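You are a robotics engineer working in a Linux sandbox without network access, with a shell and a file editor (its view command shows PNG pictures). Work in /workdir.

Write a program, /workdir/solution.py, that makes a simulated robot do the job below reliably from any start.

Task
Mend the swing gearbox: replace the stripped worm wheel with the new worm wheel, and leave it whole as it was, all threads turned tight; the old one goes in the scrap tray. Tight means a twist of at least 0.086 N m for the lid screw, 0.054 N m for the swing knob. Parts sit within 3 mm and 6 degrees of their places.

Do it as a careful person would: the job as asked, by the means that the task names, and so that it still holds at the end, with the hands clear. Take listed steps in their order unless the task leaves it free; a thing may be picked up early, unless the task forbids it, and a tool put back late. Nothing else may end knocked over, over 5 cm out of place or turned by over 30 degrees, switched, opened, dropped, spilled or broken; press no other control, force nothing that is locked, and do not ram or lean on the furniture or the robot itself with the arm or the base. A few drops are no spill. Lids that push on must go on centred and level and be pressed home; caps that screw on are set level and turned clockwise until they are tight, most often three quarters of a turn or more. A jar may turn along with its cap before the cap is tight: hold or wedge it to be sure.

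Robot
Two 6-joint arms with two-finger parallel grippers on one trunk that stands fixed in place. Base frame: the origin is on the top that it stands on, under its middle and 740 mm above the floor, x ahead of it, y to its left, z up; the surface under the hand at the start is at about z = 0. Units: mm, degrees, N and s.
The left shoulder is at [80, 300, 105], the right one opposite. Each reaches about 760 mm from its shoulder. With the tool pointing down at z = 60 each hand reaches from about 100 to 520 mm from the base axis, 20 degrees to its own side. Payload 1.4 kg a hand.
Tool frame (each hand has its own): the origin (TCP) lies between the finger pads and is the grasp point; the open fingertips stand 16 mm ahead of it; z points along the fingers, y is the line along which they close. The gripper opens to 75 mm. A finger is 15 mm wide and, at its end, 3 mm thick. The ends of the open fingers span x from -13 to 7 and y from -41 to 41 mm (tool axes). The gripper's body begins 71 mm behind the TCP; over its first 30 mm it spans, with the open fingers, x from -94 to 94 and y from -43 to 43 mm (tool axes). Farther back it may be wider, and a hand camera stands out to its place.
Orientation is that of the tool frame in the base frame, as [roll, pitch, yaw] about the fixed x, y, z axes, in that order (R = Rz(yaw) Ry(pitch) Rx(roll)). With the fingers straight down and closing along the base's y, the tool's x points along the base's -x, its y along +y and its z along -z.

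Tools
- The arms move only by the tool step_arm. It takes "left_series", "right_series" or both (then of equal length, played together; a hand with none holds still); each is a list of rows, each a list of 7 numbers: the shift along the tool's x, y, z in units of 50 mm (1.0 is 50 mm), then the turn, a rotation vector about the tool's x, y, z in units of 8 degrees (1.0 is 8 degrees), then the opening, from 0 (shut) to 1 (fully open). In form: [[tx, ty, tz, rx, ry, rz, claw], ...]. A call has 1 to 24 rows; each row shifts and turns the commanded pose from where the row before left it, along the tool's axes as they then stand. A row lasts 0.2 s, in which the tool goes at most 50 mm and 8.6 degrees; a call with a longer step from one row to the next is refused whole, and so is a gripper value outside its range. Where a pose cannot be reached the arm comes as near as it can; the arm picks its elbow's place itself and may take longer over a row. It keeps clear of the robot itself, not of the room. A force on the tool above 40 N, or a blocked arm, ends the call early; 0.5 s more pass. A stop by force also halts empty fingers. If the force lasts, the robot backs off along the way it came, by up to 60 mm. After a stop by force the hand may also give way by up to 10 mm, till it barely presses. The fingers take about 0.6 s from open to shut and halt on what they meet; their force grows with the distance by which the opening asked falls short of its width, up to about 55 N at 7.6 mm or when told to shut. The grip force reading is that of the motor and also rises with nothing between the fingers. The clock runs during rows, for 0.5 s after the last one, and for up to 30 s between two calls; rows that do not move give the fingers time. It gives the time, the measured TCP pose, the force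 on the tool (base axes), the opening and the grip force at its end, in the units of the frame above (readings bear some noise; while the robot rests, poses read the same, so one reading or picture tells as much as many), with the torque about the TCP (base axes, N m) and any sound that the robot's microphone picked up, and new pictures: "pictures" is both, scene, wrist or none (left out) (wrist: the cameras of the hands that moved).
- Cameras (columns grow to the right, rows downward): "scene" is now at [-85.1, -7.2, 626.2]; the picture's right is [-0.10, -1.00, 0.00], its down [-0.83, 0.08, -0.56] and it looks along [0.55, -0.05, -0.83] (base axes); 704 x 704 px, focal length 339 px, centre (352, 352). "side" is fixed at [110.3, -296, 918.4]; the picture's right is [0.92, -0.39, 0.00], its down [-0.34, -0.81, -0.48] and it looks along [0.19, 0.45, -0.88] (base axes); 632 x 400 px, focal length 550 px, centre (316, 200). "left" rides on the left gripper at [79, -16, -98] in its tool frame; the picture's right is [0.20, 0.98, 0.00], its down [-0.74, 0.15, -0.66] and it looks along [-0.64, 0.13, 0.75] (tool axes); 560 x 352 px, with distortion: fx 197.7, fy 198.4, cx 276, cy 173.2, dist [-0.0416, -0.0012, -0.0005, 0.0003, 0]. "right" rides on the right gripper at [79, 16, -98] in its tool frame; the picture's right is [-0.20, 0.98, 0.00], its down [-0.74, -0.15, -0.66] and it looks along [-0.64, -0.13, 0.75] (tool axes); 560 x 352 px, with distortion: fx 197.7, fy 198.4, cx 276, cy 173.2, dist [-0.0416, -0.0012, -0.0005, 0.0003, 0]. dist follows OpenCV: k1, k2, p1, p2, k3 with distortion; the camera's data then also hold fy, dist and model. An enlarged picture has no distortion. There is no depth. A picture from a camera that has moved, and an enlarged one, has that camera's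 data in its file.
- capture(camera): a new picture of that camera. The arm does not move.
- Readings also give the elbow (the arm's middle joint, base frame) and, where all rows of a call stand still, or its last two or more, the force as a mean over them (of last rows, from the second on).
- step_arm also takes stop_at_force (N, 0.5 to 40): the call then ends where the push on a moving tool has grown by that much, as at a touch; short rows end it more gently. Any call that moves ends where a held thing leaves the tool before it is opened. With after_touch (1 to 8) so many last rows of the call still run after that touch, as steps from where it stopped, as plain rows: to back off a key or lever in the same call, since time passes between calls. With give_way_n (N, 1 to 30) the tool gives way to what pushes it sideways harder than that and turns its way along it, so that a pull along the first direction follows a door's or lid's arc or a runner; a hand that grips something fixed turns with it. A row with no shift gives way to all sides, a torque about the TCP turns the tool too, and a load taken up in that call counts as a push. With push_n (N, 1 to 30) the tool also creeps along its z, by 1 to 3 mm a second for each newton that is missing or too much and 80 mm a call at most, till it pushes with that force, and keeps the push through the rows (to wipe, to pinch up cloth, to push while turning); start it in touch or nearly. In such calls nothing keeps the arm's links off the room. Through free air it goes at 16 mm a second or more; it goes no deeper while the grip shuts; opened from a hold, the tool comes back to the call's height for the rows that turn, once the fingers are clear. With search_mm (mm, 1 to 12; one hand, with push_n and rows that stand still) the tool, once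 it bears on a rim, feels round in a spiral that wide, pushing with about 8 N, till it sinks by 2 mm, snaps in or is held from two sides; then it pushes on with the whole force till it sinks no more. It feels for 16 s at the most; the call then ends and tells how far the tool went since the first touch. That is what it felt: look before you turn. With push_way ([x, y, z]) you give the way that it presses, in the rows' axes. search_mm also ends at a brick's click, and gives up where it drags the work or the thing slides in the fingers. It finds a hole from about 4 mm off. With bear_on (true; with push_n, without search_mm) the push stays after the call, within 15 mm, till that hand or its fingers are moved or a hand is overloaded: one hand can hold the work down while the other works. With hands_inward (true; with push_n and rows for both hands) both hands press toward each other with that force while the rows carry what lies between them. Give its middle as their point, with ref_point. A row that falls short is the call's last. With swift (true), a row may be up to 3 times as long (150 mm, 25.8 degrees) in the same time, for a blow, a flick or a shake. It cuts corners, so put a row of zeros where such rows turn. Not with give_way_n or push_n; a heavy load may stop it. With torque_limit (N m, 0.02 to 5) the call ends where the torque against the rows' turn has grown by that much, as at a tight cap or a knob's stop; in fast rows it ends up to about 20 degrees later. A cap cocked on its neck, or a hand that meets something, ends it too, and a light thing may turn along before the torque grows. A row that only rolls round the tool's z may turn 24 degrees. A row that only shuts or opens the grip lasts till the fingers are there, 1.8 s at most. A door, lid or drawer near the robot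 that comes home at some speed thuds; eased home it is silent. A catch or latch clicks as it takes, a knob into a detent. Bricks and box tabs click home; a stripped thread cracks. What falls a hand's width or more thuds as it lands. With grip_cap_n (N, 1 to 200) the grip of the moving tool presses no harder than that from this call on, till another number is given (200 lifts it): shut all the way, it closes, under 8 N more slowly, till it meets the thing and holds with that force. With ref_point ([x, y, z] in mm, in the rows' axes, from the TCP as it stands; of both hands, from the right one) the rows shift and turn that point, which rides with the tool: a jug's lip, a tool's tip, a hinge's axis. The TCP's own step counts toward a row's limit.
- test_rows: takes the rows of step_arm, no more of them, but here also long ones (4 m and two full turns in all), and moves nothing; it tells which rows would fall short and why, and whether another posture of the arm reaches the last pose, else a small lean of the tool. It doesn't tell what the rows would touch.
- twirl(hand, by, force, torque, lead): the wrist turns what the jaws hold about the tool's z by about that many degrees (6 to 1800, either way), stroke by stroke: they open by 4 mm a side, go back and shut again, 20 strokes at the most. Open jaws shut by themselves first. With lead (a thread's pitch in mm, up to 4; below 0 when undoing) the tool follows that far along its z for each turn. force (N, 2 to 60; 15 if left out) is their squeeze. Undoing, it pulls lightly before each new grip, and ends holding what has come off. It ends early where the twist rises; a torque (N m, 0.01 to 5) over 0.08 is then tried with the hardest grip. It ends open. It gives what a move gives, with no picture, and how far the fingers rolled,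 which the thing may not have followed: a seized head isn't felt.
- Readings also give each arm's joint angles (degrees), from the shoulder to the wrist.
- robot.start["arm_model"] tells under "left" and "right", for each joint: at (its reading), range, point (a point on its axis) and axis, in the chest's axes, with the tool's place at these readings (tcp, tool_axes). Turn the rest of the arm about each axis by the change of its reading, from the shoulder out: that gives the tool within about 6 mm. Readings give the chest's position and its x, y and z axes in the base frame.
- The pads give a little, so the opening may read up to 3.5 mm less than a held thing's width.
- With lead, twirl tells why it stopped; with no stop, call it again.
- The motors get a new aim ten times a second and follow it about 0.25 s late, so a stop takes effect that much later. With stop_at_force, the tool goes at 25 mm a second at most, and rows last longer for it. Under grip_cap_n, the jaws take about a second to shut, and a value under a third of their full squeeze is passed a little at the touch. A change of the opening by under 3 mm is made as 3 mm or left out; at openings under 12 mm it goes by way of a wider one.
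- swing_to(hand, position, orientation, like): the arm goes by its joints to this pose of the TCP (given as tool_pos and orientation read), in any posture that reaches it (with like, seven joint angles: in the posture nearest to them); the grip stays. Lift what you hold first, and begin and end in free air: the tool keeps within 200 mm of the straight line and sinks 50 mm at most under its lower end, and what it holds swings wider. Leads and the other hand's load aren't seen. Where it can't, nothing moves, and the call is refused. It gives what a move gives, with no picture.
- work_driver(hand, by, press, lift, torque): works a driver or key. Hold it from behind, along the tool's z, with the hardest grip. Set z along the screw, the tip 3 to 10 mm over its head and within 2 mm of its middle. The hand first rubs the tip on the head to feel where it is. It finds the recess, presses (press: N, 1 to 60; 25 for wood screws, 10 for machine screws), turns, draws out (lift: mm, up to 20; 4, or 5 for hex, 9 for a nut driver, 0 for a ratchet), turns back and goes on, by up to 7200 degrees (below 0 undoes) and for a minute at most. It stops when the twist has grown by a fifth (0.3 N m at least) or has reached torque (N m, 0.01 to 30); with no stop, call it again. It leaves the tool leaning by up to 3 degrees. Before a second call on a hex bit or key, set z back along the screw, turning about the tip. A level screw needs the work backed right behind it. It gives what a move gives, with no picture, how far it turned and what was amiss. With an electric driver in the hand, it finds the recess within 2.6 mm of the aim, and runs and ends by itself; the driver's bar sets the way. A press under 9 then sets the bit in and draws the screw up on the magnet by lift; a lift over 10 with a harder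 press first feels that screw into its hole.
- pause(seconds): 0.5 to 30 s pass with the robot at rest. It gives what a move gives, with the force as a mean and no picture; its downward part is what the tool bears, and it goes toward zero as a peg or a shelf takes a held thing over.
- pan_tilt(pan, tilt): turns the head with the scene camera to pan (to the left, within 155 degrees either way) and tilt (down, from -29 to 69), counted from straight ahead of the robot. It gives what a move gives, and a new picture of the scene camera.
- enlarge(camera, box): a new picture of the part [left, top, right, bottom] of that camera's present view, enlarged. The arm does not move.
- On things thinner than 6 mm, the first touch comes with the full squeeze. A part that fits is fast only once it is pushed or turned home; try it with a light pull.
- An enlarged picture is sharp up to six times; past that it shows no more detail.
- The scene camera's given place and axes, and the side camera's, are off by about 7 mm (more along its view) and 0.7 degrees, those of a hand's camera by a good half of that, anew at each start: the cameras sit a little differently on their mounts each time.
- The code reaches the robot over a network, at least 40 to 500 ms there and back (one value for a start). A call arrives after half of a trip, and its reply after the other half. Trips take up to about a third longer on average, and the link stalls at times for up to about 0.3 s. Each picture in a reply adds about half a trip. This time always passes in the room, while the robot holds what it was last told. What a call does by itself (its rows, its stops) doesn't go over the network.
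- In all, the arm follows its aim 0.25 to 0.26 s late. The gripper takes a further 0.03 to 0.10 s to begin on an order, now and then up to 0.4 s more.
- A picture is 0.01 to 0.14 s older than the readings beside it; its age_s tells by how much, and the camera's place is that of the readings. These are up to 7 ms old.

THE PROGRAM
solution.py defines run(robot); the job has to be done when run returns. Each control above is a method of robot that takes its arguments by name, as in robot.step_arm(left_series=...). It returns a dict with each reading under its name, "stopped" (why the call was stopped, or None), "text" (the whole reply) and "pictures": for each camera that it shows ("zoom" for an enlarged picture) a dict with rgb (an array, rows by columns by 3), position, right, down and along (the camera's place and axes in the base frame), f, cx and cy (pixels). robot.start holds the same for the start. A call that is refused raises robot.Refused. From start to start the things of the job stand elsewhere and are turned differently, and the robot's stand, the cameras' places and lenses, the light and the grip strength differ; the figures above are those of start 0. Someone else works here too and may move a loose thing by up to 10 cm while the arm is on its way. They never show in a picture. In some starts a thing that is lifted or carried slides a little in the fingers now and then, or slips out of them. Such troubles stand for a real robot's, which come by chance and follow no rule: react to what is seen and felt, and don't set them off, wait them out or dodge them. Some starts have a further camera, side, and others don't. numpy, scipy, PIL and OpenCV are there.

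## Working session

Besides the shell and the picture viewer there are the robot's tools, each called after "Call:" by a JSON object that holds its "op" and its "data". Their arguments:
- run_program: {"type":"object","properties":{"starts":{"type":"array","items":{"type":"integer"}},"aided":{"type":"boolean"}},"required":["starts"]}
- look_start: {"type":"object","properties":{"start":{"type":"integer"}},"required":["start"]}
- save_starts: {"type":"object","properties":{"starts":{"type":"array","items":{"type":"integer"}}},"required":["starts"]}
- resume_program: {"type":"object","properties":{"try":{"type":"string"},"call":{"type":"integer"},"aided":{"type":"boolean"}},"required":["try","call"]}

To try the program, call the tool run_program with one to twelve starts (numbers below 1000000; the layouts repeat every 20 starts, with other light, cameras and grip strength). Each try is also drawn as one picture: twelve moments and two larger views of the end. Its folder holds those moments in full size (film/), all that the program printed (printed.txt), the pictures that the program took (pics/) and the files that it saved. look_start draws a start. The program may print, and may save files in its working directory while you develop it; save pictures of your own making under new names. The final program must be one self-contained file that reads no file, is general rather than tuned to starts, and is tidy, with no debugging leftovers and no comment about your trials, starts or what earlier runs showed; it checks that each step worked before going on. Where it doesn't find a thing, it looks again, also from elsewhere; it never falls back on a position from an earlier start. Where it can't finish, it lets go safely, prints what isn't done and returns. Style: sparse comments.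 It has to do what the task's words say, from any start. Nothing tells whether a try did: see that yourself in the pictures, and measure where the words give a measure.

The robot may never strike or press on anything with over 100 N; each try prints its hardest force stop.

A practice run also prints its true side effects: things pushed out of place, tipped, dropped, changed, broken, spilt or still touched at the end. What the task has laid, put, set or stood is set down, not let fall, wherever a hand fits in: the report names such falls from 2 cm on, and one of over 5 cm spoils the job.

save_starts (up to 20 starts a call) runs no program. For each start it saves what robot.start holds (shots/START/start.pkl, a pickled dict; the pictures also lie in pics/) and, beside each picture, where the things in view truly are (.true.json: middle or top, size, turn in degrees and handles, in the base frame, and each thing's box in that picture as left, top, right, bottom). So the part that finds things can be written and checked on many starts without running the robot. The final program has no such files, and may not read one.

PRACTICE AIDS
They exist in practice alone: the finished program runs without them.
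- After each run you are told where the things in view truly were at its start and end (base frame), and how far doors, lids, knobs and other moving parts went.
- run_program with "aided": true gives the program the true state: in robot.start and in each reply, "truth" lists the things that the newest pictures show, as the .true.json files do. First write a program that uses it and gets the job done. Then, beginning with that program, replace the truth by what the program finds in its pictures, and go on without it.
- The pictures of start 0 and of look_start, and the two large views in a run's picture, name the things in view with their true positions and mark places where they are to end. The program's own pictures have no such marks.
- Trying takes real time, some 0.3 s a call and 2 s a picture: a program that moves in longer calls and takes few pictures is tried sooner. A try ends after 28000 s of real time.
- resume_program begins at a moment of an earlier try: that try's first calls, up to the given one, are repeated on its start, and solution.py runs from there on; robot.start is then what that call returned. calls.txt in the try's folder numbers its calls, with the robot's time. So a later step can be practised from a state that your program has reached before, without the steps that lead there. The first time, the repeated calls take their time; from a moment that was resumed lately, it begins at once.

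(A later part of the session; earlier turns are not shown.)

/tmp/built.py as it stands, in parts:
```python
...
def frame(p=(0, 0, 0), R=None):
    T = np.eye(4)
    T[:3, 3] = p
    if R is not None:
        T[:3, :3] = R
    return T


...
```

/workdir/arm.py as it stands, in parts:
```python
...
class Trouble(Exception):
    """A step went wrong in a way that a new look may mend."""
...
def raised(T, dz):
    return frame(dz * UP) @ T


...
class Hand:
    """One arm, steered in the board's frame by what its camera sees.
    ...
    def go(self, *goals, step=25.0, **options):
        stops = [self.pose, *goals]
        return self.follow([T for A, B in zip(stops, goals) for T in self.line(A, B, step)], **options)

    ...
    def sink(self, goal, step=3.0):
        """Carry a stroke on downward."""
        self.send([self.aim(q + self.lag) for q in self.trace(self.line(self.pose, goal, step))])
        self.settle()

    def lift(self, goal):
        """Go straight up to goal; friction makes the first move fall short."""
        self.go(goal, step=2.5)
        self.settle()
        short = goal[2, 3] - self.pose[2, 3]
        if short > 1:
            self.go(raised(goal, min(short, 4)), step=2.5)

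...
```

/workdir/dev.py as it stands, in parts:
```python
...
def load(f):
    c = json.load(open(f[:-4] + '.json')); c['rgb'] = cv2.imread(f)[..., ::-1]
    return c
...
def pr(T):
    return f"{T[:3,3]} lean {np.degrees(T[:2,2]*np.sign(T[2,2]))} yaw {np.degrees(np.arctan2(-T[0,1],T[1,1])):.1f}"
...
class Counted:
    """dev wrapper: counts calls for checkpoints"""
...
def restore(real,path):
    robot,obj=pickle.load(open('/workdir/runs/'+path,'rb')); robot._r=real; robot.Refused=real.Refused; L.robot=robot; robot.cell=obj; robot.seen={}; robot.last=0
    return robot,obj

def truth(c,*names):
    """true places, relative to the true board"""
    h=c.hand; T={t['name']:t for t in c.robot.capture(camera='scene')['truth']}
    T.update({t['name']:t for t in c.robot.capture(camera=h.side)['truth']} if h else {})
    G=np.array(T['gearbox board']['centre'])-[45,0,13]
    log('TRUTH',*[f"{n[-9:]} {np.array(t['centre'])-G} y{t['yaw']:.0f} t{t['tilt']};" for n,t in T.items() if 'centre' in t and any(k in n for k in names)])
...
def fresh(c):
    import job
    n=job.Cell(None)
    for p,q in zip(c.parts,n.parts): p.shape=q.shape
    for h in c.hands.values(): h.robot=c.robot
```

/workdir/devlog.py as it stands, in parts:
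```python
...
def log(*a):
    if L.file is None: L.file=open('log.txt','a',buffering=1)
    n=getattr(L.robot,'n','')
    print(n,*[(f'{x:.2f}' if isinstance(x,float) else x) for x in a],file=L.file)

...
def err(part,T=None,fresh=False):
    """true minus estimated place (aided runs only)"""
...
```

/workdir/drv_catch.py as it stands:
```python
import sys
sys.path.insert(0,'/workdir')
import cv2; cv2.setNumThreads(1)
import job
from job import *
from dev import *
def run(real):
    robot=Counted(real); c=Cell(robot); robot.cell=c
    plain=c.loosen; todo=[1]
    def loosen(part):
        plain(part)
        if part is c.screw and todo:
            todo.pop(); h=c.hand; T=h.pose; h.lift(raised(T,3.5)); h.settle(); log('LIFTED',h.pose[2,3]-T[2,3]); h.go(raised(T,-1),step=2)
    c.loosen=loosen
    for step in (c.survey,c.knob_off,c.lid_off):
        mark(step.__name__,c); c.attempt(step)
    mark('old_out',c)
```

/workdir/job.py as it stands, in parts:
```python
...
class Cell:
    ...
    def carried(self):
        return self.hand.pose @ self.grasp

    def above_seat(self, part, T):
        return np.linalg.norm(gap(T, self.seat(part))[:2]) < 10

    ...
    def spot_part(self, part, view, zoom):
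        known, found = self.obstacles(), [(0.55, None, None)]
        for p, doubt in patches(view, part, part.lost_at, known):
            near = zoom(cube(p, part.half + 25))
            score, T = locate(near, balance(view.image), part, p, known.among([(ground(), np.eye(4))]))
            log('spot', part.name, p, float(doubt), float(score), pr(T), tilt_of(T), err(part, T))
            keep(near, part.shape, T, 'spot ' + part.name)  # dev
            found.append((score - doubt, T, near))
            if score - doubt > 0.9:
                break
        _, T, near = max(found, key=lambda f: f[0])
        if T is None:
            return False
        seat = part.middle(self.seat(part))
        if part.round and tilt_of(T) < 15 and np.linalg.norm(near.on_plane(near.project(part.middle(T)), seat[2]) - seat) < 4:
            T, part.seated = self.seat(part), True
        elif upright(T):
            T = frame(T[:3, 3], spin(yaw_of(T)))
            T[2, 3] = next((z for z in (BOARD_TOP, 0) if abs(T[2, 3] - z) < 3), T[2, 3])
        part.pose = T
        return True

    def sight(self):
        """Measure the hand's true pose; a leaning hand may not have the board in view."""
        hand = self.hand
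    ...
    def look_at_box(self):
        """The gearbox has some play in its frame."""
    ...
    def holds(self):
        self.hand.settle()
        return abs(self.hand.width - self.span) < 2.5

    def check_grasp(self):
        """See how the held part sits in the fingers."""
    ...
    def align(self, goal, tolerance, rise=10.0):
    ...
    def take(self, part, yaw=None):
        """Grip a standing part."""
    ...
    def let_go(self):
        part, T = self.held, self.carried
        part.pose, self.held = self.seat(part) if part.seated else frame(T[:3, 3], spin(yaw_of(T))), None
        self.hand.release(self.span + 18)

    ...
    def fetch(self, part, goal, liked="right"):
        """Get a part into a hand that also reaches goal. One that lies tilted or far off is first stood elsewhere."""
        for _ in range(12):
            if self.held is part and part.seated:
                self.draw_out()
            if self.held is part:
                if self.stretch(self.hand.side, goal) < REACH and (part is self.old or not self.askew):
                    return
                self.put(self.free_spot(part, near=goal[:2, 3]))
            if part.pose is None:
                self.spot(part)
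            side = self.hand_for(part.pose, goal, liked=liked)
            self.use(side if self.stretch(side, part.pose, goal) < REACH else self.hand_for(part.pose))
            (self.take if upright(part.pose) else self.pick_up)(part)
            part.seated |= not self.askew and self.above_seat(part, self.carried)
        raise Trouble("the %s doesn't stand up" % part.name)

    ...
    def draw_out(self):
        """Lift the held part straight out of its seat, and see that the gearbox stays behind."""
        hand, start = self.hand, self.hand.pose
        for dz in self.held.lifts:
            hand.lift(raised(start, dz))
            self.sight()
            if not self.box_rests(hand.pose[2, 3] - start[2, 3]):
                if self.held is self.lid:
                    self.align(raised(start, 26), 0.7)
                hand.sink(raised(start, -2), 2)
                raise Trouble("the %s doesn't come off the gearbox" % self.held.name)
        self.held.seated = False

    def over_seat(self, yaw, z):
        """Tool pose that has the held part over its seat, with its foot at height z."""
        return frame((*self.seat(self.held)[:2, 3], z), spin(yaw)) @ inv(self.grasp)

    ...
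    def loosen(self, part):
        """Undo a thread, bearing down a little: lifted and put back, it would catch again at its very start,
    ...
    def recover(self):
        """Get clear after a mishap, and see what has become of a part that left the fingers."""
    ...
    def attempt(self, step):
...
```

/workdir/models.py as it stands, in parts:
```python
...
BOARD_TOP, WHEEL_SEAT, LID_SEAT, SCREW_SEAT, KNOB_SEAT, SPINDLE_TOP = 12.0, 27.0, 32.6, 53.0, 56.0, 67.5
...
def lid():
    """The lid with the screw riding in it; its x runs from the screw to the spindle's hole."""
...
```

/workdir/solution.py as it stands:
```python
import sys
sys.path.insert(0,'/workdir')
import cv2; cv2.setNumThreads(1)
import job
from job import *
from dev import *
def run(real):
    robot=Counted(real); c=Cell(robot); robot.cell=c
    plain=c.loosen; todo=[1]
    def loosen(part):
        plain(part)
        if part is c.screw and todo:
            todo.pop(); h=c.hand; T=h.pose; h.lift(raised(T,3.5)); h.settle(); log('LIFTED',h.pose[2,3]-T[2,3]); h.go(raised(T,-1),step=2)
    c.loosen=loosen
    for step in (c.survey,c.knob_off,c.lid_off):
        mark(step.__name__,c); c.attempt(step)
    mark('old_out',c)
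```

Call:
{"op": "run_program", "data": {"starts": [104,3,6,11,15,18], "aided": true}}

```text
start 104: the program crashed; ended at 0 s after 0 calls; force stops 0; side effects: none; picture: runs/049_start104/film.png
truly, at the start (base frame, mm): new worm wheel middle [262.0, -40.0, 23.0], turned 175.0 degrees; gearbox lid middle [270.0, -145.0, 43.0], turned -90.0 degrees; lid screw middle [270.0, -183.0, 55.0], turned -90.0 degrees; swing knob middle [267.0, -121.0, 69.0], turned -90.0 degrees; scrap top [375.0, 25.0, 16.0], turned -90.0 degrees; gearbox board middle [315.0, -145.0, 13.0], turned -90.0 degrees; gearbox housing middle [270.0, -138.0, 40.0], turned -90.0 degrees; gearbox leaflet middle [595.0, -145.0, 133.0], turned -90.0 degrees; scrap tray middle [375.0, 25.0, 23.0], turned -90.0 degrees
truly, at the end (base frame, mm): new worm wheel middle [262.0, -40.0, 23.0], turned 175.0 degrees; gearbox lid middle [270.0, -145.0, 43.0], turned -90.0 degrees; lid screw middle [270.0, -183.0, 55.0], turned -90.0 degrees; swing knob middle [267.0, -121.0, 69.0], turned -90.0 degrees; scrap top [375.0, 25.0, 16.0], turned -90.0 degrees; gearbox board middle [315.0, -145.0, 13.0], turned -90.0 degrees; gearbox housing middle [270.0, -138.0, 40.0], turned -90.0 degrees; gearbox leaflet middle [595.0, -145.0, 133.0], turned -90.0 degrees; scrap tray middle [375.0, 25.0, 23.0], turned -90.0 degrees
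Traceback (most recent call last):
  File "solution.py", line 16, in run
    mark(step.__name__,c); c.attempt(step)
    ~~~~^^^^^^^^^^^^^^^^^
  File "/workdir/devlog.py", line 39, in mark
    dev.ckpt(r,f'{r.n:04d}_{name}',c)
    ~~~~~~~~^^^^^^^^^^^^^^^^^^^^^^^^^
  File "/workdir/dev.py", line 45, in ckpt
    pickle.dump((robot,obj),open(f'ck_{name}.pkl','wb')); log(f'[ckpt {name} call {robot.n}]')
    ~~~~~~~~~~~^^^^^^^^^^^^^^^^^^^^^^^^^^^^^^^^^^^^^^^^^
AttributeError: Can't get local object 'run.<locals>.loosen'

start 3: the program crashed; ended at 0 s after 0 calls; force stops 0; side effects: none; picture: runs/049_start3/film.png
truly, at the start (base frame, mm): new worm wheel middle [251.0, 86.0, 23.0], turned -56.0 degrees; gearbox lid middle [220.0, -45.0, 43.0], turned -90.0 degrees; lid screw middle [220.0, -83.0, 55.0], turned -90.0 degrees; swing knob middle [217.0, -21.0, 69.0], turned -90.0 degrees; scrap top [325.0, 125.0, 16.0], turned -90.0 degrees; scrap tray middle [325.0, 125.0, 23.0], turned -90.0 degrees; gearbox leaflet middle [545.0, -45.0, 133.0], turned -90.0 degrees; gearbox board middle [265.0, -45.0, 13.0], turned -90.0 degrees; gearbox housing middle [220.0, -38.0, 40.0], turned -90.0 degrees
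truly, at the end (base frame, mm): new worm wheel middle [251.0, 86.0, 23.0], turned -56.0 degrees; gearbox lid middle [220.0, -45.0, 43.0], turned -90.0 degrees; lid screw middle [220.0, -83.0, 55.0], turned -90.0 degrees; swing knob middle [217.0, -21.0, 69.0], turned -90.0 degrees; scrap top [325.0, 125.0, 16.0], turned -90.0 degrees; scrap tray middle [325.0, 125.0, 23.0], turned -90.0 degrees; gearbox leaflet middle [545.0, -45.0, 133.0], turned -90.0 degrees; gearbox board middle [265.0, -45.0, 13.0], turned -90.0 degrees; gearbox housing middle [220.0, -38.0, 40.0], turned -90.0 degrees
Traceback (most recent call last):
  File "solution.py", line 16, in run
    mark(step.__name__,c); c.attempt(step)
    ~~~~^^^^^^^^^^^^^^^^^
  File "/workdir/devlog.py", line 39, in mark
    dev.ckpt(r,f'{r.n:04d}_{name}',c)
    ~~~~~~~~^^^^^^^^^^^^^^^^^^^^^^^^^
  File "/workdir/dev.py", line 45, in ckpt
    pickle.dump((robot,obj),open(f'ck_{name}.pkl','wb')); log(f'[ckpt {name} call {robot.n}]')
    ~~~~~~~~~~~^^^^^^^^^^^^^^^^^^^^^^^^^^^^^^^^^^^^^^^^^
AttributeError: Can't get local object 'run.<locals>.loosen'

start 6: the program crashed; ended at 0 s after 0 calls; force stops 0; side effects: none; picture: runs/049_start6/film.png
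truly, at the start (base frame, mm): new worm wheel middle [166.0, 93.0, 23.0], turned 161.0 degrees; gearbox lid middle [220.0, -45.0, 43.0], turned -90.0 degrees; lid screw middle [220.0, -83.0, 55.0], turned -90.0 degrees; swing knob middle [217.0, -21.0, 69.0], turned -90.0 degrees; scrap top [325.0, 125.0, 16.0], turned -90.0 degrees; scrap tray middle [325.0, 125.0, 23.0], turned -90.0 degrees; gearbox leaflet middle [545.0, -45.0, 133.0], turned -90.0 degrees; gearbox board middle [265.0, -45.0, 13.0], turned -90.0 degrees; gearbox housing middle [220.0, -38.0, 40.0], turned -90.0 degrees
truly, at the end (base frame, mm): new worm wheel middle [166.0, 93.0, 23.0], turned 161.0 degrees; gearbox lid middle [220.0, -45.0, 43.0], turned -90.0 degrees; lid screw middle [220.0, -83.0, 55.0], turned -90.0 degrees; swing knob middle [217.0, -21.0, 69.0], turned -90.0 degrees; scrap top [325.0, 125.0, 16.0], turned -90.0 degrees; scrap tray middle [325.0, 125.0, 23.0], turned -90.0 degrees; gearbox leaflet middle [545.0, -45.0, 133.0], turned -90.0 degrees; gearbox board middle [265.0, -45.0, 13.0], turned -90.0 degrees; gearbox housing middle [220.0, -38.0, 40.0], turned -90.0 degrees
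Traceback (most recent call last):
  File "solution.py", line 16, in run
    mark(step.__name__,c); c.attempt(step)
    ~~~~^^^^^^^^^^^^^^^^^
  File "/workdir/devlog.py", line 39, in mark
    dev.ckpt(r,f'{r.n:04d}_{name}',c)
    ~~~~~~~~^^^^^^^^^^^^^^^^^^^^^^^^^
  File "/workdir/dev.py", line 45, in ckpt
    pickle.dump((robot,obj),open(f'ck_{name}.pkl','wb')); log(f'[ckpt {name} call {robot.n}]')
    ~~~~~~~~~~~^^^^^^^^^^^^^^^^^^^^^^^^^^^^^^^^^^^^^^^^^
AttributeError: Can't get local object 'run.<locals>.loosen'

start 11: the program crashed; ended at 0 s after 0 calls; force stops 0; side effects: none; picture: runs/049_start11/film.png
truly, at the start (base frame, mm): new worm wheel middle [200.0, 3.0, 23.0], turned 131.0 degrees; gearbox lid middle [270.0, -45.0, 43.0], turned -90.0 degrees; lid screw middle [270.0, -83.0, 55.0], turned -90.0 degrees; swing knob middle [267.0, -21.0, 69.0], turned -90.0 degrees; scrap top [375.0, 125.0, 16.0], turned -90.0 degrees; scrap tray middle [375.0, 125.0, 23.0], turned -90.0 degrees; gearbox board middle [315.0, -45.0, 13.0], turned -90.0 degrees; gearbox housing middle [270.0, -38.0, 40.0], turned -90.0 degrees; gearbox leaflet middle [595.0, -45.0, 133.0], turned -90.0 degrees
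truly, at the end (base frame, mm): new worm wheel middle [200.0, 3.0, 23.0], turned 131.0 degrees; gearbox lid middle [270.0, -45.0, 43.0], turned -90.0 degrees; lid screw middle [270.0, -83.0, 55.0], turned -90.0 degrees; swing knob middle [267.0, -21.0, 69.0], turned -90.0 degrees; scrap top [375.0, 125.0, 16.0], turned -90.0 degrees; scrap tray middle [375.0, 125.0, 23.0], turned -90.0 degrees; gearbox board middle [315.0, -45.0, 13.0], turned -90.0 degrees; gearbox housing middle [270.0, -38.0, 40.0], turned -90.0 degrees; gearbox leaflet middle [595.0, -45.0, 133.0], turned -90.0 degrees
Traceback (most recent call last):
  File "solution.py", line 16, in run
    mark(step.__name__,c); c.attempt(step)
    ~~~~^^^^^^^^^^^^^^^^^
  File "/workdir/devlog.py", line 39, in mark
    dev.ckpt(r,f'{r.n:04d}_{name}',c)
    ~~~~~~~~^^^^^^^^^^^^^^^^^^^^^^^^^
  File "/workdir/dev.py", line 45, in ckpt
    pickle.dump((robot,obj),open(f'ck_{name}.pkl','wb')); log(f'[ckpt {name} call {robot.n}]')
    ~~~~~~~~~~~^^^^^^^^^^^^^^^^^^^^^^^^^^^^^^^^^^^^^^^^^
AttributeError: Can't get local object 'run.<locals>.loosen'

start 15: the program crashed; ended at 0 s after 0 calls; force stops 0; side effects: none; picture: runs/049_start15/film.png
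truly, at the start (base frame, mm): new worm wheel middle [237.0, 103.0, 23.0], turned -91.0 degrees; gearbox lid middle [270.0, -95.0, 43.0], turned -90.0 degrees; lid screw middle [270.0, -133.0, 55.0], turned -90.0 degrees; swing knob middle [267.0, -71.0, 69.0], turned -90.0 degrees; scrap top [373.0, -83.0, 16.0], turned -97.0 degrees; scrap tray middle [373.0, -83.0, 23.0], turned -97.0 degrees; gearbox board middle [315.0, -95.0, 13.0], turned -90.0 degrees; gearbox housing middle [270.0, -88.0, 40.0], turned -90.0 degrees; gearbox leaflet middle [595.0, -95.0, 133.0], turned -90.0 degrees
truly, at the end (base frame, mm): new worm wheel middle [237.0, 103.0, 23.0], turned -91.0 degrees; gearbox lid middle [270.0, -95.0, 43.0], turned -90.0 degrees; lid screw middle [270.0, -133.0, 55.0], turned -90.0 degrees; swing knob middle [267.0, -71.0, 69.0], turned -90.0 degrees; scrap top [373.0, -83.0, 16.0], turned -97.0 degrees; scrap tray middle [373.0, -83.0, 23.0], turned -97.0 degrees; gearbox board middle [315.0, -95.0, 13.0], turned -90.0 degrees; gearbox housing middle [270.0, -88.0, 40.0], turned -90.0 degrees; gearbox leaflet middle [595.0, -95.0, 133.0], turned -90.0 degrees
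Traceback (most recent call last):
  File "solution.py", line 16, in run
    mark(step.__name__,c); c.attempt(step)
    ~~~~^^^^^^^^^^^^^^^^^
  File "/workdir/devlog.py", line 39, in mark
    dev.ckpt(r,f'{r.n:04d}_{name}',c)
    ~~~~~~~~^^^^^^^^^^^^^^^^^^^^^^^^^
  File "/workdir/dev.py", line 45, in ckpt
    pickle.dump((robot,obj),open(f'ck_{name}.pkl','wb')); log(f'[ckpt {name} call {robot.n}]')
    ~~~~~~~~~~~^^^^^^^^^^^^^^^^^^^^^^^^^^^^^^^^^^^^^^^^^
AttributeError: Can't get local object 'run.<locals>.loosen'

start 18: the program crashed; ended at 0 s after 0 calls; force stops 0; side effects: none; picture: runs/049_start18/film.png
truly, at the start (base frame, mm): new worm wheel middle [214.0, 159.0, 23.0], turned 157.0 degrees; gearbox lid middle [270.0, 5.0, 43.0], turned -90.0 degrees; lid screw middle [270.0, -33.0, 55.0], turned -90.0 degrees; swing knob middle [267.0, 29.0, 69.0], turned -90.0 degrees; scrap top [375.0, 59.0, 16.0], turned -6.0 degrees; scrap tray middle [375.0, 59.0, 23.0], turned -6.0 degrees; gearbox board middle [315.0, 5.0, 13.0], turned -90.0 degrees; gearbox housing middle [270.0, 12.0, 40.0], turned -90.0 degrees; gearbox leaflet middle [595.0, 5.0, 133.0], turned -90.0 degrees
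truly, at the end (base frame, mm): new worm wheel middle [214.0, 159.0, 23.0], turned 157.0 degrees; gearbox lid middle [270.0, 5.0, 43.0], turned -90.0 degrees; lid screw middle [270.0, -33.0, 55.0], turned -90.0 degrees; swing knob middle [267.0, 29.0, 69.0], turned -90.0 degrees; scrap top [375.0, 59.0, 16.0], turned -6.0 degrees; scrap tray middle [375.0, 59.0, 23.0], turned -6.0 degrees; gearbox board middle [315.0, 5.0, 13.0], turned -90.0 degrees; gearbox housing middle [270.0, 12.0, 40.0], turned -90.0 degrees; gearbox leaflet middle [595.0, 5.0, 133.0], turned -90.0 degrees
Traceback (most recent call last):
  File "solution.py", line 16, in run
    mark(step.__name__,c); c.attempt(step)
    ~~~~^^^^^^^^^^^^^^^^^
  File "/workdir/devlog.py", line 39, in mark
    dev.ckpt(r,f'{r.n:04d}_{name}',c)
    ~~~~~~~~^^^^^^^^^^^^^^^^^^^^^^^^^
  File "/workdir/dev.py", line 45, in ckpt
    pickle.dump((robot,obj),open(f'ck_{name}.pkl','wb')); log(f'[ckpt {name} call {robot.n}]')
    ~~~~~~~~~~~^^^^^^^^^^^^^^^^^^^^^^^^^^^^^^^^^^^^^^^^^
AttributeError: Can't get local object 'run.<locals>.loosen'
```

```bash
cd /workdir && sed -i 's/plain=c.loosen; todo/plain=Cell.loosen; todo/; s/def loosen(part):/def loosen(c,part):/; s/        plain(part)/        plain(c,part)/; s/c.loosen=loosen/Cell.loosen=loosen/' drv_catch.py && cp drv_catch.py solution.py && rm -rf runs/049_* && cat solution.py | tail -12
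```

```text
from dev import *
def run(real):
    robot=Counted(real); c=Cell(robot); robot.cell=c
    plain=Cell.loosen; todo=[1]
    def loosen(c,part):
        plain(c,part)
        if part is c.screw and todo:
            todo.pop(); h=c.hand; T=h.pose; h.lift(raised(T,3.5)); h.settle(); log('LIFTED',h.pose[2,3]-T[2,3]); h.go(raised(T,-1),step=2)
    Cell.loosen=loosen
    for step in (c.survey,c.knob_off,c.lid_off):
        mark(step.__name__,c); c.attempt(step)
    mark('old_out',c)
```

Call:
{"op": "run_program", "data": {"starts": [104,3,11,15], "aided": true}}

```text
start 104: the program ran to its end; ended at 571 s after 299 calls; force stops 0; side effects: none; picture: runs/050_start104/film.png
truly, at the start (base frame, mm): new worm wheel middle [262.0, -40.0, 23.0], turned 175.0 degrees; gearbox lid middle [270.0, -145.0, 43.0], turned -90.0 degrees; lid screw middle [270.0, -183.0, 55.0], turned -90.0 degrees; swing knob middle [267.0, -121.0, 69.0], turned -90.0 degrees; scrap top [375.0, 25.0, 16.0], turned -90.0 degrees; gearbox board middle [315.0, -145.0, 13.0], turned -90.0 degrees; gearbox housing middle [270.0, -138.0, 40.0], turned -90.0 degrees; gearbox leaflet middle [595.0, -145.0, 133.0], turned -90.0 degrees; scrap tray middle [375.0, 25.0, 23.0], turned -90.0 degrees
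truly, at the end (base frame, mm): crank gear middle [267.0, -146.0, 27.0], turned -92.0 degrees; new worm wheel middle [262.0, -40.0, 23.0], turned 175.0 degrees; gearbox lid middle [358.0, -246.0, 22.0], turned -140.0 degrees; lid screw middle [330.0, -271.0, 35.0], turned -139.0 degrees; swing knob middle [358.0, -119.0, 25.0], turned 165.0 degrees; stripped worm wheel middle [267.0, -121.0, 37.0], turned -91.0 degrees; scrap top [375.0, 25.0, 16.0], turned -90.0 degrees; gearbox board middle [315.0, -145.0, 13.0], turned -90.0 degrees; gearbox housing middle [270.0, -138.0, 40.0], turned -90.0 degrees; gearbox leaflet middle [595.0, -145.0, 133.0], turned -90.0 degrees; scrap tray middle [375.0, 25.0, 23.0], turned -90.0 degrees

start 3: the program ran to its end; ended at 638 s after 299 calls; force stops 0; side effects: none; picture: runs/050_start3/film.png
truly, at the start (base frame, mm): new worm wheel middle [251.0, 86.0, 23.0], turned -56.0 degrees; gearbox lid middle [220.0, -45.0, 43.0], turned -90.0 degrees; lid screw middle [220.0, -83.0, 55.0], turned -90.0 degrees; swing knob middle [217.0, -21.0, 69.0], turned -90.0 degrees; scrap top [325.0, 125.0, 16.0], turned -90.0 degrees; scrap tray middle [325.0, 125.0, 23.0], turned -90.0 degrees; gearbox leaflet middle [545.0, -45.0, 133.0], turned -90.0 degrees; gearbox board middle [265.0, -45.0, 13.0], turned -90.0 degrees; gearbox housing middle [220.0, -38.0, 40.0], turned -90.0 degrees
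truly, at the end (base frame, mm): crank gear middle [217.0, -46.0, 27.0], turned -90.0 degrees; new worm wheel middle [251.0, 86.0, 23.0], turned -56.0 degrees; gearbox lid middle [341.0, -99.0, 22.0], turned -84.0 degrees; lid screw middle [344.0, -137.0, 35.0], turned -75.0 degrees; swing knob middle [324.0, -229.0, 25.0], turned 132.0 degrees; stripped worm wheel middle [216.0, -21.0, 37.0], turned -90.0 degrees; scrap top [325.0, 125.0, 16.0], turned -90.0 degrees; gearbox board middle [265.0, -45.0, 13.0], turned -90.0 degrees; gearbox housing middle [220.0, -38.0, 40.0], turned -90.0 degrees; gearbox leaflet middle [545.0, -45.0, 133.0], turned -90.0 degrees; scrap tray middle [325.0, 125.0, 23.0], turned -90.0 degrees

start 11: the program ran to its end; ended at 559 s after 295 calls; force stops 0; side effects: none; picture: runs/050_start11/film.png
truly, at the start (base frame, mm): new worm wheel middle [200.0, 3.0, 23.0], turned 131.0 degrees; gearbox lid middle [270.0, -45.0, 43.0], turned -90.0 degrees; lid screw middle [270.0, -83.0, 55.0], turned -90.0 degrees; swing knob middle [267.0, -21.0, 69.0], turned -90.0 degrees; scrap top [375.0, 125.0, 16.0], turned -90.0 degrees; scrap tray middle [375.0, 125.0, 23.0], turned -90.0 degrees; gearbox board middle [315.0, -45.0, 13.0], turned -90.0 degrees; gearbox housing middle [270.0, -38.0, 40.0], turned -90.0 degrees; gearbox leaflet middle [595.0, -45.0, 133.0], turned -90.0 degrees
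truly, at the end (base frame, mm): crank gear middle [267.0, -45.0, 27.0], turned -89.0 degrees; new worm wheel middle [200.0, 3.0, 23.0], turned 131.0 degrees; gearbox lid middle [367.0, -132.0, 22.0], turned -120.0 degrees; lid screw middle [347.0, -165.0, 35.0], turned -119.0 degrees; swing knob middle [275.0, -226.0, 25.0], turned 140.0 degrees; stripped worm wheel middle [267.0, -21.0, 37.0], turned -89.0 degrees; scrap top [375.0, 125.0, 16.0], turned -90.0 degrees; gearbox board middle [315.0, -45.0, 13.0], turned -90.0 degrees; gearbox housing middle [270.0, -38.0, 40.0], turned -90.0 degrees; scrap tray middle [375.0, 125.0, 23.0], turned -90.0 degrees; gearbox leaflet middle [595.0, -45.0, 133.0], turned -90.0 degrees

start 15: the program ran to its end; ended at 569 s after 297 calls; force stops 0; side effects: none; picture: runs/050_start15/film.png
truly, at the start (base frame, mm): new worm wheel middle [237.0, 103.0, 23.0], turned -91.0 degrees; gearbox lid middle [270.0, -95.0, 43.0], turned -90.0 degrees; lid screw middle [270.0, -133.0, 55.0], turned -90.0 degrees; swing knob middle [267.0, -71.0, 69.0], turned -90.0 degrees; scrap top [373.0, -83.0, 16.0], turned -97.0 degrees; scrap tray middle [373.0, -83.0, 23.0], turned -97.0 degrees; gearbox board middle [315.0, -95.0, 13.0], turned -90.0 degrees; gearbox housing middle [270.0, -88.0, 40.0], turned -90.0 degrees; gearbox leaflet middle [595.0, -95.0, 133.0], turned -90.0 degrees
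truly, at the end (base frame, mm): crank gear middle [267.0, -96.0, 27.0], turned -89.0 degrees; new worm wheel middle [237.0, 103.0, 23.0], turned -90.0 degrees; gearbox lid middle [317.0, -244.0, 22.0], turned -105.0 degrees; lid screw middle [307.0, -280.0, 35.0], turned -111.0 degrees; swing knob middle [223.0, 11.0, 25.0], turned -166.0 degrees; stripped worm wheel middle [267.0, -72.0, 37.0], turned -89.0 degrees; scrap top [373.0, -83.0, 16.0], turned -97.0 degrees; gearbox board middle [315.0, -95.0, 13.0], turned -90.0 degrees; gearbox housing middle [270.0, -88.0, 40.0], turned -90.0 degrees; scrap tray middle [373.0, -83.0, 23.0], turned -97.0 degrees; gearbox leaflet middle [595.0, -95.0, 133.0], turned -90.0 degrees
```

```bash
cd /workdir && for s in 104 3 11 15; do echo S$s; grep -E "undo (8|9|1[23])|LIFTED|rests" runs/050_start$s/log.txt | cut -c1-110 | tail -8; done
```

```text
S104
127   undo 12 [-1.61 23.65 61.58] lean [-0.45 -0.35] yaw 130.4 [-0.07, -0.04, -0.07]
135   undo 13 [-2.89 25.34 61.96] lean [-0.28 -0.44] yaw 130.3 [0.01, -0.07, -0.07]
141   rests 9.88 0.67 0.43 | housing [0. 0. 0.] t0
147   rests 22.12 0.65 0.41 | housing [0. 0. 0.] t0
245   undo 8 [ -0.26 -37.04  56.28] lean [-0.25 -0.18] yaw 118.6 [-0.03, -0.02, -0.07]
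253   undo 9 [ -0.65 -36.16  56.52] lean [-0.81 -0.84] yaw 118.7 [-0.03, -0.05, -0.03]
257 LIFTED 3.63
280   rests 44.27 0.79 0.68 | housing [0. 0. 0.] t0
S3
127   undo 12 [-3.72 25.02 62.48] lean [ 0.19 -0.29] yaw 150.2 [-0.04, -0.01, -0.08]
135   undo 13 [-3.26 25.11 63.08] lean [-0.29 -0.44] yaw 150.0 [-0.02, 0.02, -0.04]
141   rests 8.11 0.95 0.52 | housing [0. 0. 0.] t0
147   rests 20.27 0.96 0.25 | housing [0. 0. 0.] t0
245   undo 8 [ -0.28 -36.49  56.48] lean [ 0.2  -0.19] yaw 143.1 [0.0, -0.09, -0.07]
253   undo 9 [ -1.   -36.85  56.59] lean [ 0.18 -0.4 ] yaw 143.6 [0.01, 0.04, -0.07]
257 LIFTED 4.61
280   rests 45.09 0.84 0.74 | housing [0. 0. 0.] t0
S11
127   undo 12 [-2.63 23.67 62.49] lean [-0.09  0.31] yaw 144.8 [-0.02, 0.05, -0.08]
135   undo 13 [-2.81 23.65 62.98] lean [-0.1  -0.29] yaw 143.8 [-0.04, 0.0, -0.08]
139   rests 6.45 0.94 0.58 | housing [0. 0. 0.] t0
145   rests 21.04 0.95 0.31 | housing [0. 0. 0.] t0
243   undo 8 [ -0.82 -37.59  56.24] lean [-0.25 -0.71] yaw 137.0 [0.0, 0.0, -0.08]
251   undo 9 [  0.01 -38.35  56.52] lean [-0.31 -0.39] yaw 136.5 [-0.05, 0.02, -0.05]
253 LIFTED 2.56
276   rests 44.30 0.80 0.98 | housing [0. 0. 0.] t0
S15
127   undo 12 [-3.9  26.49 62.34] lean [-0.08 -0.8 ] yaw 138.6 [-0.03, 0.03, -0.05]
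135   undo 13 [-3.18 25.8  62.53] lean [-0.01 -0.58] yaw 139.0 [0.02, 0.06, -0.06]
141   rests 8.25 0.94 0.47 | housing [0. 0. 0.] t0
145   rests 19.89 0.93 0.37 | housing [0. 0. 0.] t0
243   undo 8 [  0.16 -37.12  56.09] lean [-0.29 -0.55] yaw 129.6 [0.03, -0.03, -0.08]
251   undo 9 [  0.31 -37.53  56.24] lean [ 0.1  -0.17] yaw 130.7 [-0.02, -0.06, -0.07]
255 LIFTED 3.02
278   rests 43.35 0.82 0.09 | housing [0. 0. 0.] t0
```

```bash
cd /workdir && python3 - <<'E'
import pickle,sys
from job import *
import dev
for f in ('ck_0163_lid_off','ck_0282_trouble','ck_0380_old_out'):
    r,c=pickle.load(open(f'runs/048_start104/{f}.pkl','rb'))
    print(f,{k:(v.get('centre'),v.get('yaw'),v.get('tilt')) for k,v in r.truth.items() if k in('lid screw','gearbox lid','gearbox housing')})
E
cat > solution.py <<'E'
def run(r):
    for i in range(2):
        t=r.capture(camera='right')
        print({x['name']:(x.get('centre'),x.get('yaw'),x.get('tilt')) for x in t['truth'] if x['name'] in('lid screw','gearbox lid','gearbox housing')}, t['right_ft_torque'], t['right_contact_force'])
        r.pause(seconds=1)
E
```

```text
ck_0163_lid_off {'gearbox lid': ([270.0, -145.0, 43.0], -90.0, 0), 'lid screw': ([270.0, -183.0, 55.0], -90.0, 0), 'gearbox housing': ([270.0, -138.0, 40.0], -90.0, 0)}
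ck_0282_trouble {'gearbox lid': ([268.0, -145.0, 86.0], -90.0, 1), 'lid screw': ([268.0, -182.0, 99.0], 74.0, 5), 'gearbox housing': ([268.0, -138.0, 78.0], -90.0, 5)}
ck_0380_old_out {'gearbox lid': ([360.0, -246.0, 22.0], -140.0, 0), 'lid screw': ([332.0, -271.0, 35.0], 129.0, 0), 'gearbox housing': ([270.0, -138.0, 40.0], -90.0, 0)}
```

Call:
{"op": "resume_program", "data": {"try": "runs/048_start104", "call": 247, "aided": true}}

```text
start 104: the program crashed; ended at 498 s after 1 calls; force stops 0; side effects: gb screw is still touched; picture: runs/051_start104/film.png
truly, at the start (base frame, mm): new worm wheel middle [262.0, -40.0, 23.0], turned 175.0 degrees; gearbox lid middle [270.0, -145.0, 43.0], turned -90.0 degrees; lid screw middle [270.0, -183.0, 55.0], turned -90.0 degrees; swing knob middle [267.0, -121.0, 69.0], turned -90.0 degrees; scrap top [375.0, 25.0, 16.0], turned -90.0 degrees; gearbox board middle [315.0, -145.0, 13.0], turned -90.0 degrees; gearbox housing middle [270.0, -138.0, 40.0], turned -90.0 degrees; gearbox leaflet middle [595.0, -145.0, 133.0], turned -90.0 degrees; scrap tray middle [375.0, 25.0, 23.0], turned -90.0 degrees
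truly, at the end (base frame, mm): new worm wheel middle [262.0, -40.0, 23.0], turned 175.0 degrees; gearbox lid middle [269.0, -146.0, 43.0], turned -90.0 degrees; lid screw middle [270.0, -184.0, 60.0], turned 88.0 degrees; swing knob middle [357.0, -127.0, 25.0], turned 164.0 degrees; scrap top [375.0, 25.0, 16.0], turned -90.0 degrees; gearbox housing middle [270.0, -138.0, 40.0], turned -90.0 degrees; gearbox board middle [315.0, -145.0, 13.0], turned -90.0 degrees; scrap tray middle [375.0, 25.0, 23.0], turned -90.0 degrees; gearbox leaflet middle [595.0, -145.0, 133.0], turned -90.0 degrees
Traceback (most recent call last):
  File "solution.py", line 4, in run
    print({x['name']:(x.get('centre'),x.get('yaw'),x.get('tilt')) for x in t['truth'] if x['name'] in('lid screw','gearbox lid','gearbox housing')}, t['right_ft_torque'], t['right_contact_force'])
                                                                                                                                                     ~^^^^^^^^^^^^^^^^^^^
KeyError: 'right_ft_torque'
```

Call:
{"op": "resume_program", "data": {"try": "runs/048_start104", "call": 255, "aided": true}}

```text
start 104: the program crashed; ended at 517 s after 1 calls; force stops 0; side effects: gb screw is still touched; picture: runs/052_start104/film.png
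truly, at the start (base frame, mm): new worm wheel middle [262.0, -40.0, 23.0], turned 175.0 degrees; gearbox lid middle [270.0, -145.0, 43.0], turned -90.0 degrees; lid screw middle [270.0, -183.0, 55.0], turned -90.0 degrees; swing knob middle [267.0, -121.0, 69.0], turned -90.0 degrees; scrap top [375.0, 25.0, 16.0], turned -90.0 degrees; gearbox board middle [315.0, -145.0, 13.0], turned -90.0 degrees; gearbox housing middle [270.0, -138.0, 40.0], turned -90.0 degrees; gearbox leaflet middle [595.0, -145.0, 133.0], turned -90.0 degrees; scrap tray middle [375.0, 25.0, 23.0], turned -90.0 degrees
truly, at the end (base frame, mm): new worm wheel middle [262.0, -40.0, 23.0], turned 175.0 degrees; gearbox lid middle [270.0, -144.0, 43.0], turned -89.0 degrees; lid screw middle [270.0, -183.0, 58.0], turned 75.0 degrees; swing knob middle [357.0, -127.0, 25.0], turned 164.0 degrees; scrap top [375.0, 25.0, 16.0], turned -90.0 degrees; gearbox housing middle [270.0, -138.0, 40.0], turned -89.0 degrees; gearbox board middle [315.0, -145.0, 13.0], turned -90.0 degrees; scrap tray middle [375.0, 25.0, 23.0], turned -90.0 degrees; gearbox leaflet middle [595.0, -145.0, 133.0], turned -90.0 degrees
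Traceback (most recent call last):
  File "solution.py", line 4, in run
    print({x['name']:(x.get('centre'),x.get('yaw'),x.get('tilt')) for x in t['truth'] if x['name'] in('lid screw','gearbox lid','gearbox housing')}, t['right_ft_torque'], t['right_contact_force'])
                                                                                                                                                     ~^^^^^^^^^^^^^^^^^^^
KeyError: 'right_ft_torque'
```

```bash
cd /workdir && rm -rf runs/051_* runs/052_* && cat > drv_slip.py <<'E'
import sys, os, re
sys.path.insert(0,'/workdir')
import cv2; cv2.setNumThreads(1)
import job, arm
from dev import *
def inject(robot, seed, p=0.008, most=3):
    rng=np.random.default_rng(seed); plain=arm.Hand.play; left=[most]
    def play(h,rows,**o):
        c=robot.cell; part=c.held
        if left[0] and part is not None and part is not c.screw and h is c.hand and not o and h.opening==0:
            f=sys._getframe(); names=[]
            while f: names.append(f.f_code.co_name); f=f.f_back
            z=c.carried[2,3]
            if 'turn' not in names and ('draw_out' in names or 'travel' in names or not part.seated and z>17):
                hit=np.nonzero(rng.random(len(rows))<p*(2 if 'travel' in names or 'draw_out' in names else 0.6))[0]
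                if len(hit):
                    k=hit[0]; left[0]-=1
                    w=min(1,(h.width+9)/75)
                    plain(h,rows[:k+1]); plain(h,[[0.0]*6+[w]]*2); plain(h,[[0.0]*7]); h.command=h.read
                    log('INJECT',part.name,[n for n in names if n in('draw_out','travel','put','align','sink','thread_on','set_lid')],pr(c.carried))
                    c.robot.capture(camera=h.side); log('  lies',err(part,np.eye(4)))
                    raise arm.Trouble('injected slip')
        return plain(h,rows,**o)
    arm.Hand.play=play
def run(real):
    robot=Counted(real)
    m=re.search(r'(\d+)_start(\d+)',os.getcwd())
    inject(robot,int(m.group(2)))
    job.run(robot)
E
cp drv_slip.py solution.py; python3 -c "import solution"
```

```text
(no output)
```

Call:
{"op": "run_program", "data": {"starts": [40,41], "aided": true}}

```text
start 40: the program ran to its end; ended at 1324 s after 759 calls; force stops 0; side effects: none; picture: runs/053_start40/film.png
truly, at the start (base frame, mm): new worm wheel middle [198.0, -11.0, 23.0], turned 170.0 degrees; gearbox lid middle [270.0, 5.0, 43.0], turned -90.0 degrees; lid screw middle [270.0, -33.0, 55.0], turned -90.0 degrees; swing knob middle [267.0, 29.0, 69.0], turned -90.0 degrees; scrap top [373.0, 68.0, 16.0], turned 143.0 degrees; scrap tray middle [373.0, 68.0, 23.0], turned 143.0 degrees; gearbox housing middle [270.0, 12.0, 40.0], turned -90.0 degrees; gearbox board middle [315.0, 5.0, 13.0], turned -90.0 degrees; gearbox leaflet middle [595.0, 5.0, 133.0], turned -90.0 degrees
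truly, at the end (base frame, mm): crank gear middle [267.0, 5.0, 27.0], turned -90.0 degrees; new worm wheel middle [267.0, 29.0, 37.0], turned 123.0 degrees; gearbox lid middle [270.0, 6.0, 43.0], turned -90.0 degrees; lid screw middle [270.0, -33.0, 55.0], turned -96.0 degrees; swing knob middle [267.0, 29.0, 69.0], turned 1.0 degrees; stripped worm wheel middle [372.0, 70.0, 27.0], turned -89.0 degrees; scrap top [373.0, 68.0, 16.0], turned 143.0 degrees; scrap tray middle [373.0, 68.0, 23.0], turned 143.0 degrees; gearbox housing middle [270.0, 12.0, 40.0], turned -90.0 degrees; gearbox board middle [315.0, 5.0, 13.0], turned -90.0 degrees
Mishap: injected slip
Mishap: injected slip
The gearbox is mended.

start 41: the program ran to its end; ended at 1362 s after 800 calls; force stops 0; side effects: none; picture: runs/053_start41/film.png
truly, at the start (base frame, mm): new worm wheel middle [303.0, 138.0, 23.0], turned -99.0 degrees; gearbox lid middle [270.0, -95.0, 43.0], turned -90.0 degrees; lid screw middle [270.0, -133.0, 55.0], turned -90.0 degrees; swing knob middle [267.0, -71.0, 69.0], turned -90.0 degrees; scrap top [373.0, -34.0, 16.0], turned -31.0 degrees; gearbox board middle [315.0, -95.0, 13.0], turned -90.0 degrees; gearbox housing middle [270.0, -88.0, 40.0], turned -90.0 degrees; gearbox leaflet middle [595.0, -95.0, 133.0], turned -90.0 degrees; scrap tray middle [373.0, -34.0, 23.0], turned -31.0 degrees
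truly, at the end (base frame, mm): crank gear middle [267.0, -95.0, 27.0], turned -93.0 degrees; new worm wheel middle [267.0, -71.0, 37.0], turned -38.0 degrees; gearbox lid middle [270.0, -95.0, 43.0], turned -90.0 degrees; lid screw middle [270.0, -133.0, 55.0], turned -107.0 degrees; swing knob middle [267.0, -71.0, 69.0], turned -88.0 degrees; stripped worm wheel middle [371.0, -33.0, 27.0], turned -158.0 degrees; scrap top [373.0, -34.0, 16.0], turned -31.0 degrees; gearbox housing middle [270.0, -88.0, 40.0], turned -90.0 degrees; gearbox board middle [315.0, -95.0, 13.0], turned -90.0 degrees; scrap tray middle [373.0, -34.0, 23.0], turned -31.0 degrees
Mishap: injected slip
Mishap: the lid doesn't come off the gearbox
Mishap: injected slip
The gearbox is mended.
```

```bash
cd /workdir && for s in 40 41; do echo S$s; grep -E -A7 "INJECT" <(grep -v "lag \|fix \|align\|ckpt\|== trouble\|TROUBLE.*injected" runs/053_start$s/log.txt) | cut -c1-170; done; grep -v "lag \|fix \|ckpt" runs/053_start41/log.txt | grep -B8 -A5 "doesn't come off" | cut -c1-170
```

```text
S40
570 INJECT swing knob ['travel', 'thread_on'] [  -5.98 -177.37   78.88] lean [-0.16  0.22] yaw 37.0
571   lies | err [  -8. -178.   12.] y160 t0
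579 spot swing knob [  -2. -180.   25.] 0.00 0.98 [  -7.94 -177.87   12.61] lean [-1.12  1.35] yaw -0.0 1.76 | err [ 0.2 -0.4 -0.6] y160 t0
584   find swing knob [  -7.81 -177.41   12.13] lean [-0.21 -0.04] yaw 0.0 0.59 | err [-0.1 -0.6 -0.1] y160 t0
588   find swing knob [  -7.7  -177.54   11.72] lean [-0.01  0.01] yaw -0.0 0.66 | err [-0.3 -0.5  0.3] y160 t0
588   take [ 1.3  -0.61 -6.83] [ 0.03  0.24 -0.17]
592   take [ 0.12 -1.15 -0.19] [-0.03 -0.03 -0.19]
593   clasp swing knob 21.80 16.20 [  -8.7  -175.19   41.2 ] lean [0.04 0.1 ] yaw 31.9
597 INJECT swing knob ['travel', 'thread_on'] [-4.72 11.48 87.96] lean [ 0.12 -0.07] yaw 139.5
598   lies | err [-4. 10. 53.] y-91 t0
606 spot swing knob [22. 10. 25.] 0.15 1.18 [-4.   10.21 53.2 ] lean [0.02 0.26] yaw 0.0 0.27 | err [-0.  -0.3 -0.2] y-91 t0
611   find swing knob [-3.71 10.34 52.92] lean [-0.08 -0.05] yaw 0.0 0.62 | err [-0.3 -0.3  0.1] y-91 t0
615   find swing knob [-3.7  10.63 52.58] lean [ 0.04 -0.04] yaw 0.0 0.68 | err [-0.3 -0.6  0.4] y-91 t0
615   take [-1.27 -0.52 -8.55] [-0.42  0.03  0.22]
619   take [ 0.62 -0.34  0.49] [ 0.06 -0.06  0.04]
620   clasp swing knob 22.10 16.40 [-5.09 11.65 81.73] lean [0.04 0.03] yaw 55.9
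S41
430 INJECT lid ['sink', 'set_lid'] [-0.34  0.27 42.41] lean [-0.01 -0.  ] yaw 89.9
431   lies | err [ 0.   0.  32.8] y-90 t0
440   boxpose 0.31 [-0.76  0.18  0.01] lean [-0.01  0.  ] yaw 0.0 
441   grasp lid 0.51 [2.5  2.   5.48] [0.24 2.95 0.87] [-3.75  2.15 27.52] | err [ 2.3  2.1 -4.3] y-90 t1
442   screw [ 2.12  3.31 -5.37] 0.95 | err [-0.4 -0.9  0. ] y-99 t5
454   grasp lid 0.71 [-3.03 -2.19  4.32] [-0.19 -2.99 -0.89] [-6.78 -0.05 31.84] | err [-0.3 -0.5 -0.1] y-89 t3
466   grasp lid 0.83 [0.3  0.23 0.15] [-0.11  0.02 -0.09] [-6.48  0.18 31.99] | err [-0.4 -0.3 -0.3] y-90 t0
466   lid [-0.63  0.35 43.12] lean [ 0.1 -0.3] yaw 90.0 | err [-0.4 -0.3 -0.3] y-90 t0
--
521 INJECT lid ['sink', 'set_lid'] [-4.68  1.35 43.4 ] lean [ 0.46 -0.37] yaw 90.2
522   lies | err [-1.  -1.  32.8] y-90 t0
530   find lid [-0.63 -0.49 32.42] lean [ 0.1  -0.04] yaw 90.1 0.93 | err [-0.4 -0.5  0.4] y-90 t0
530   seated lid [-0.15 -0.75 -0.18] 0.93
532   screw [ 0.14 -0.66 -0.43] 0.98 | err [ 0.3 -0.6  0.1] y-99 t0
537   boxpose 0.84 [-0.9  -0.37 32.44] lean [-0.16  0.07] yaw 90.0 | err [-0.1 -0.6  0.4] y-90 t0
540   take [-0.87 -1.81 -7.67] [-0.12  0.02 -0.15]
544   take [-0.63 -0.33 -0.68] [-0.06  0.16  0.04]
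466   lid [-0.63  0.35 43.12] lean [ 0.1 -0.3] yaw 90.0 | err [-0.4 -0.3 -0.3] y-90 t0
467   screw [ 1.47 -0.03  1.4 ] 0.93 | err [-0.  -0.2  0.6] y-99 t4
471   grasp lid 0.83 [-0.02 -0.05  0.22] [-0.02  0.06  0.08] [-6.5   0.14 32.21] | err [-0.4 -0.2  0.1] y-90 t0
471   lid [-0.62  0.27 42.75] lean [ 0.12 -0.25] yaw 90.1 | err [-0.4 -0.2  0.1] y-90 t0
472   screw [ 1.18 -0.13  2.05] 0.91 | err [ 0.2 -0.   0.3] y-99 t4
478   rests 41.57 0.34 0.78 | housing [-2.  0. 46.] t6
481   align [-1.12 -0.58  2.3 ] [ 0.06  0.11 -0.11]
485   align [-0.11  0.12  0.98] [-0.12  0.12 -0.  ]
487 TROUBLE lid_on the lid doesn't come off the gearbox
487 == trouble t 796.70
495   boxpose 0.23 [-0.75  0.25  0.01] lean [-0.01  0.01] yaw -0.2 
496   grasp lid 0.82 [0.17 0.11 0.31] [-0.01  0.14 -0.03] [-6.34  0.25 32.52] | err [ 0.3 -0.6  0.3] y-90 t1
497   screw [0.07 1.51 1.17] 0.93 | err [ 0.3 -1.3  0.1] y-99 t5
500   align [ 0.61 -1.38  0.54] [-0.12 -0.04 -0.09]
```

```bash
cd /workdir && python3 - <<'E'
def edit(f,*pairs):
    s=open(f).read()
    for a,b in pairs:
        assert s.count(a)==1,(a,s.count(a))
        s=s.replace(a,b)
    open(f,'w').write(s)
edit('arm.py',('''                    return True
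                raise Trouble("the %s arm was stopped''','''                    return True
                if "left the tool" in reply["stopped"]:
                    self.load = []
                raise Trouble("the %s arm was stopped'''))
edit('job.py',('''        return abs(self.hand.width - self.span) < 2.5''','''        return bool(self.hand.load) and abs(self.hand.width - self.span) < 2.5'''),
('''part.seated |= not self.askew and self.above_seat(part, self.carried)''','''part.seated |= part is self.lid and self.above_seat(part, self.carried)'''),
('''                if self.held is self.lid:
                    self.align(raised(start, 26), 0.7)
                hand.sink(raised(start, -2), 2)
''','''                if self.held is self.lid:
                    self.return_box()
                else:
                    hand.go(raised(start, -2), step=2)
'''),
('''    def over_seat(self, yaw, z):''','''    def return_box(self):
        """Lower the gearbox into its frame; hanging from the lid's screw, its foot swings toward that end."""
        self.box, ahead = np.eye(4), frame((0, 2, 0))
        self.check_grasp()
        self.align(ahead @ self.over_seat(90, 62), 0.6)
        self.hand.sink(ahead @ self.over_seat(90, 42), 2)
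        self.hand.sink(self.over_seat(90, LID_SEAT - 3), 2)
        self.lid.seated = True
        log('  returned', pr(self.carried), err(self.lid, self.carried, True))

    def over_seat(self, yaw, z):'''))
edit('drv_slip.py',("h.command=h.read\n","h.command=h.read; h.load=[]\n"))
E
cat > drv_catch.py <<'E'
import sys, os, re, glob
sys.path.insert(0,'/workdir')
import cv2; cv2.setNumThreads(1)
import job
from job import *
from dev import *
def run(real):
    k=re.search(r'_start(\d+)',os.getcwd()).group(1)
    robot,c=restore(real,glob.glob(f'/workdir/runs/050_start{k}/ck_*_lid_off.pkl')[0][14:]); fresh(c)
    c.loosen(c.screw); c.let_go(); c.take(c.lid); h=c.hand; T=h.pose
    h.lift(raised(T,9)); h.go(raised(T,-1.5),step=2)
    for n in range(4):
        try: c.draw_out(); log('CAME OFF'); break
        except Trouble as e:
            c.recover(); c.sight(); c.look_at_box(); log('BACK',err('housing')); c.take(c.lid)
    else:
        c.let_go(); c.attempt(c.lid_off)
E
cp drv_catch.py solution.py; ls runs/050_start*/ck_*lid_off*
```

```text
runs/050_start104/ck_0165_lid_off.pkl
runs/050_start11/ck_0163_lid_off.pkl
runs/050_start15/ck_0163_lid_off.pkl
runs/050_start3/ck_0165_lid_off.pkl
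```

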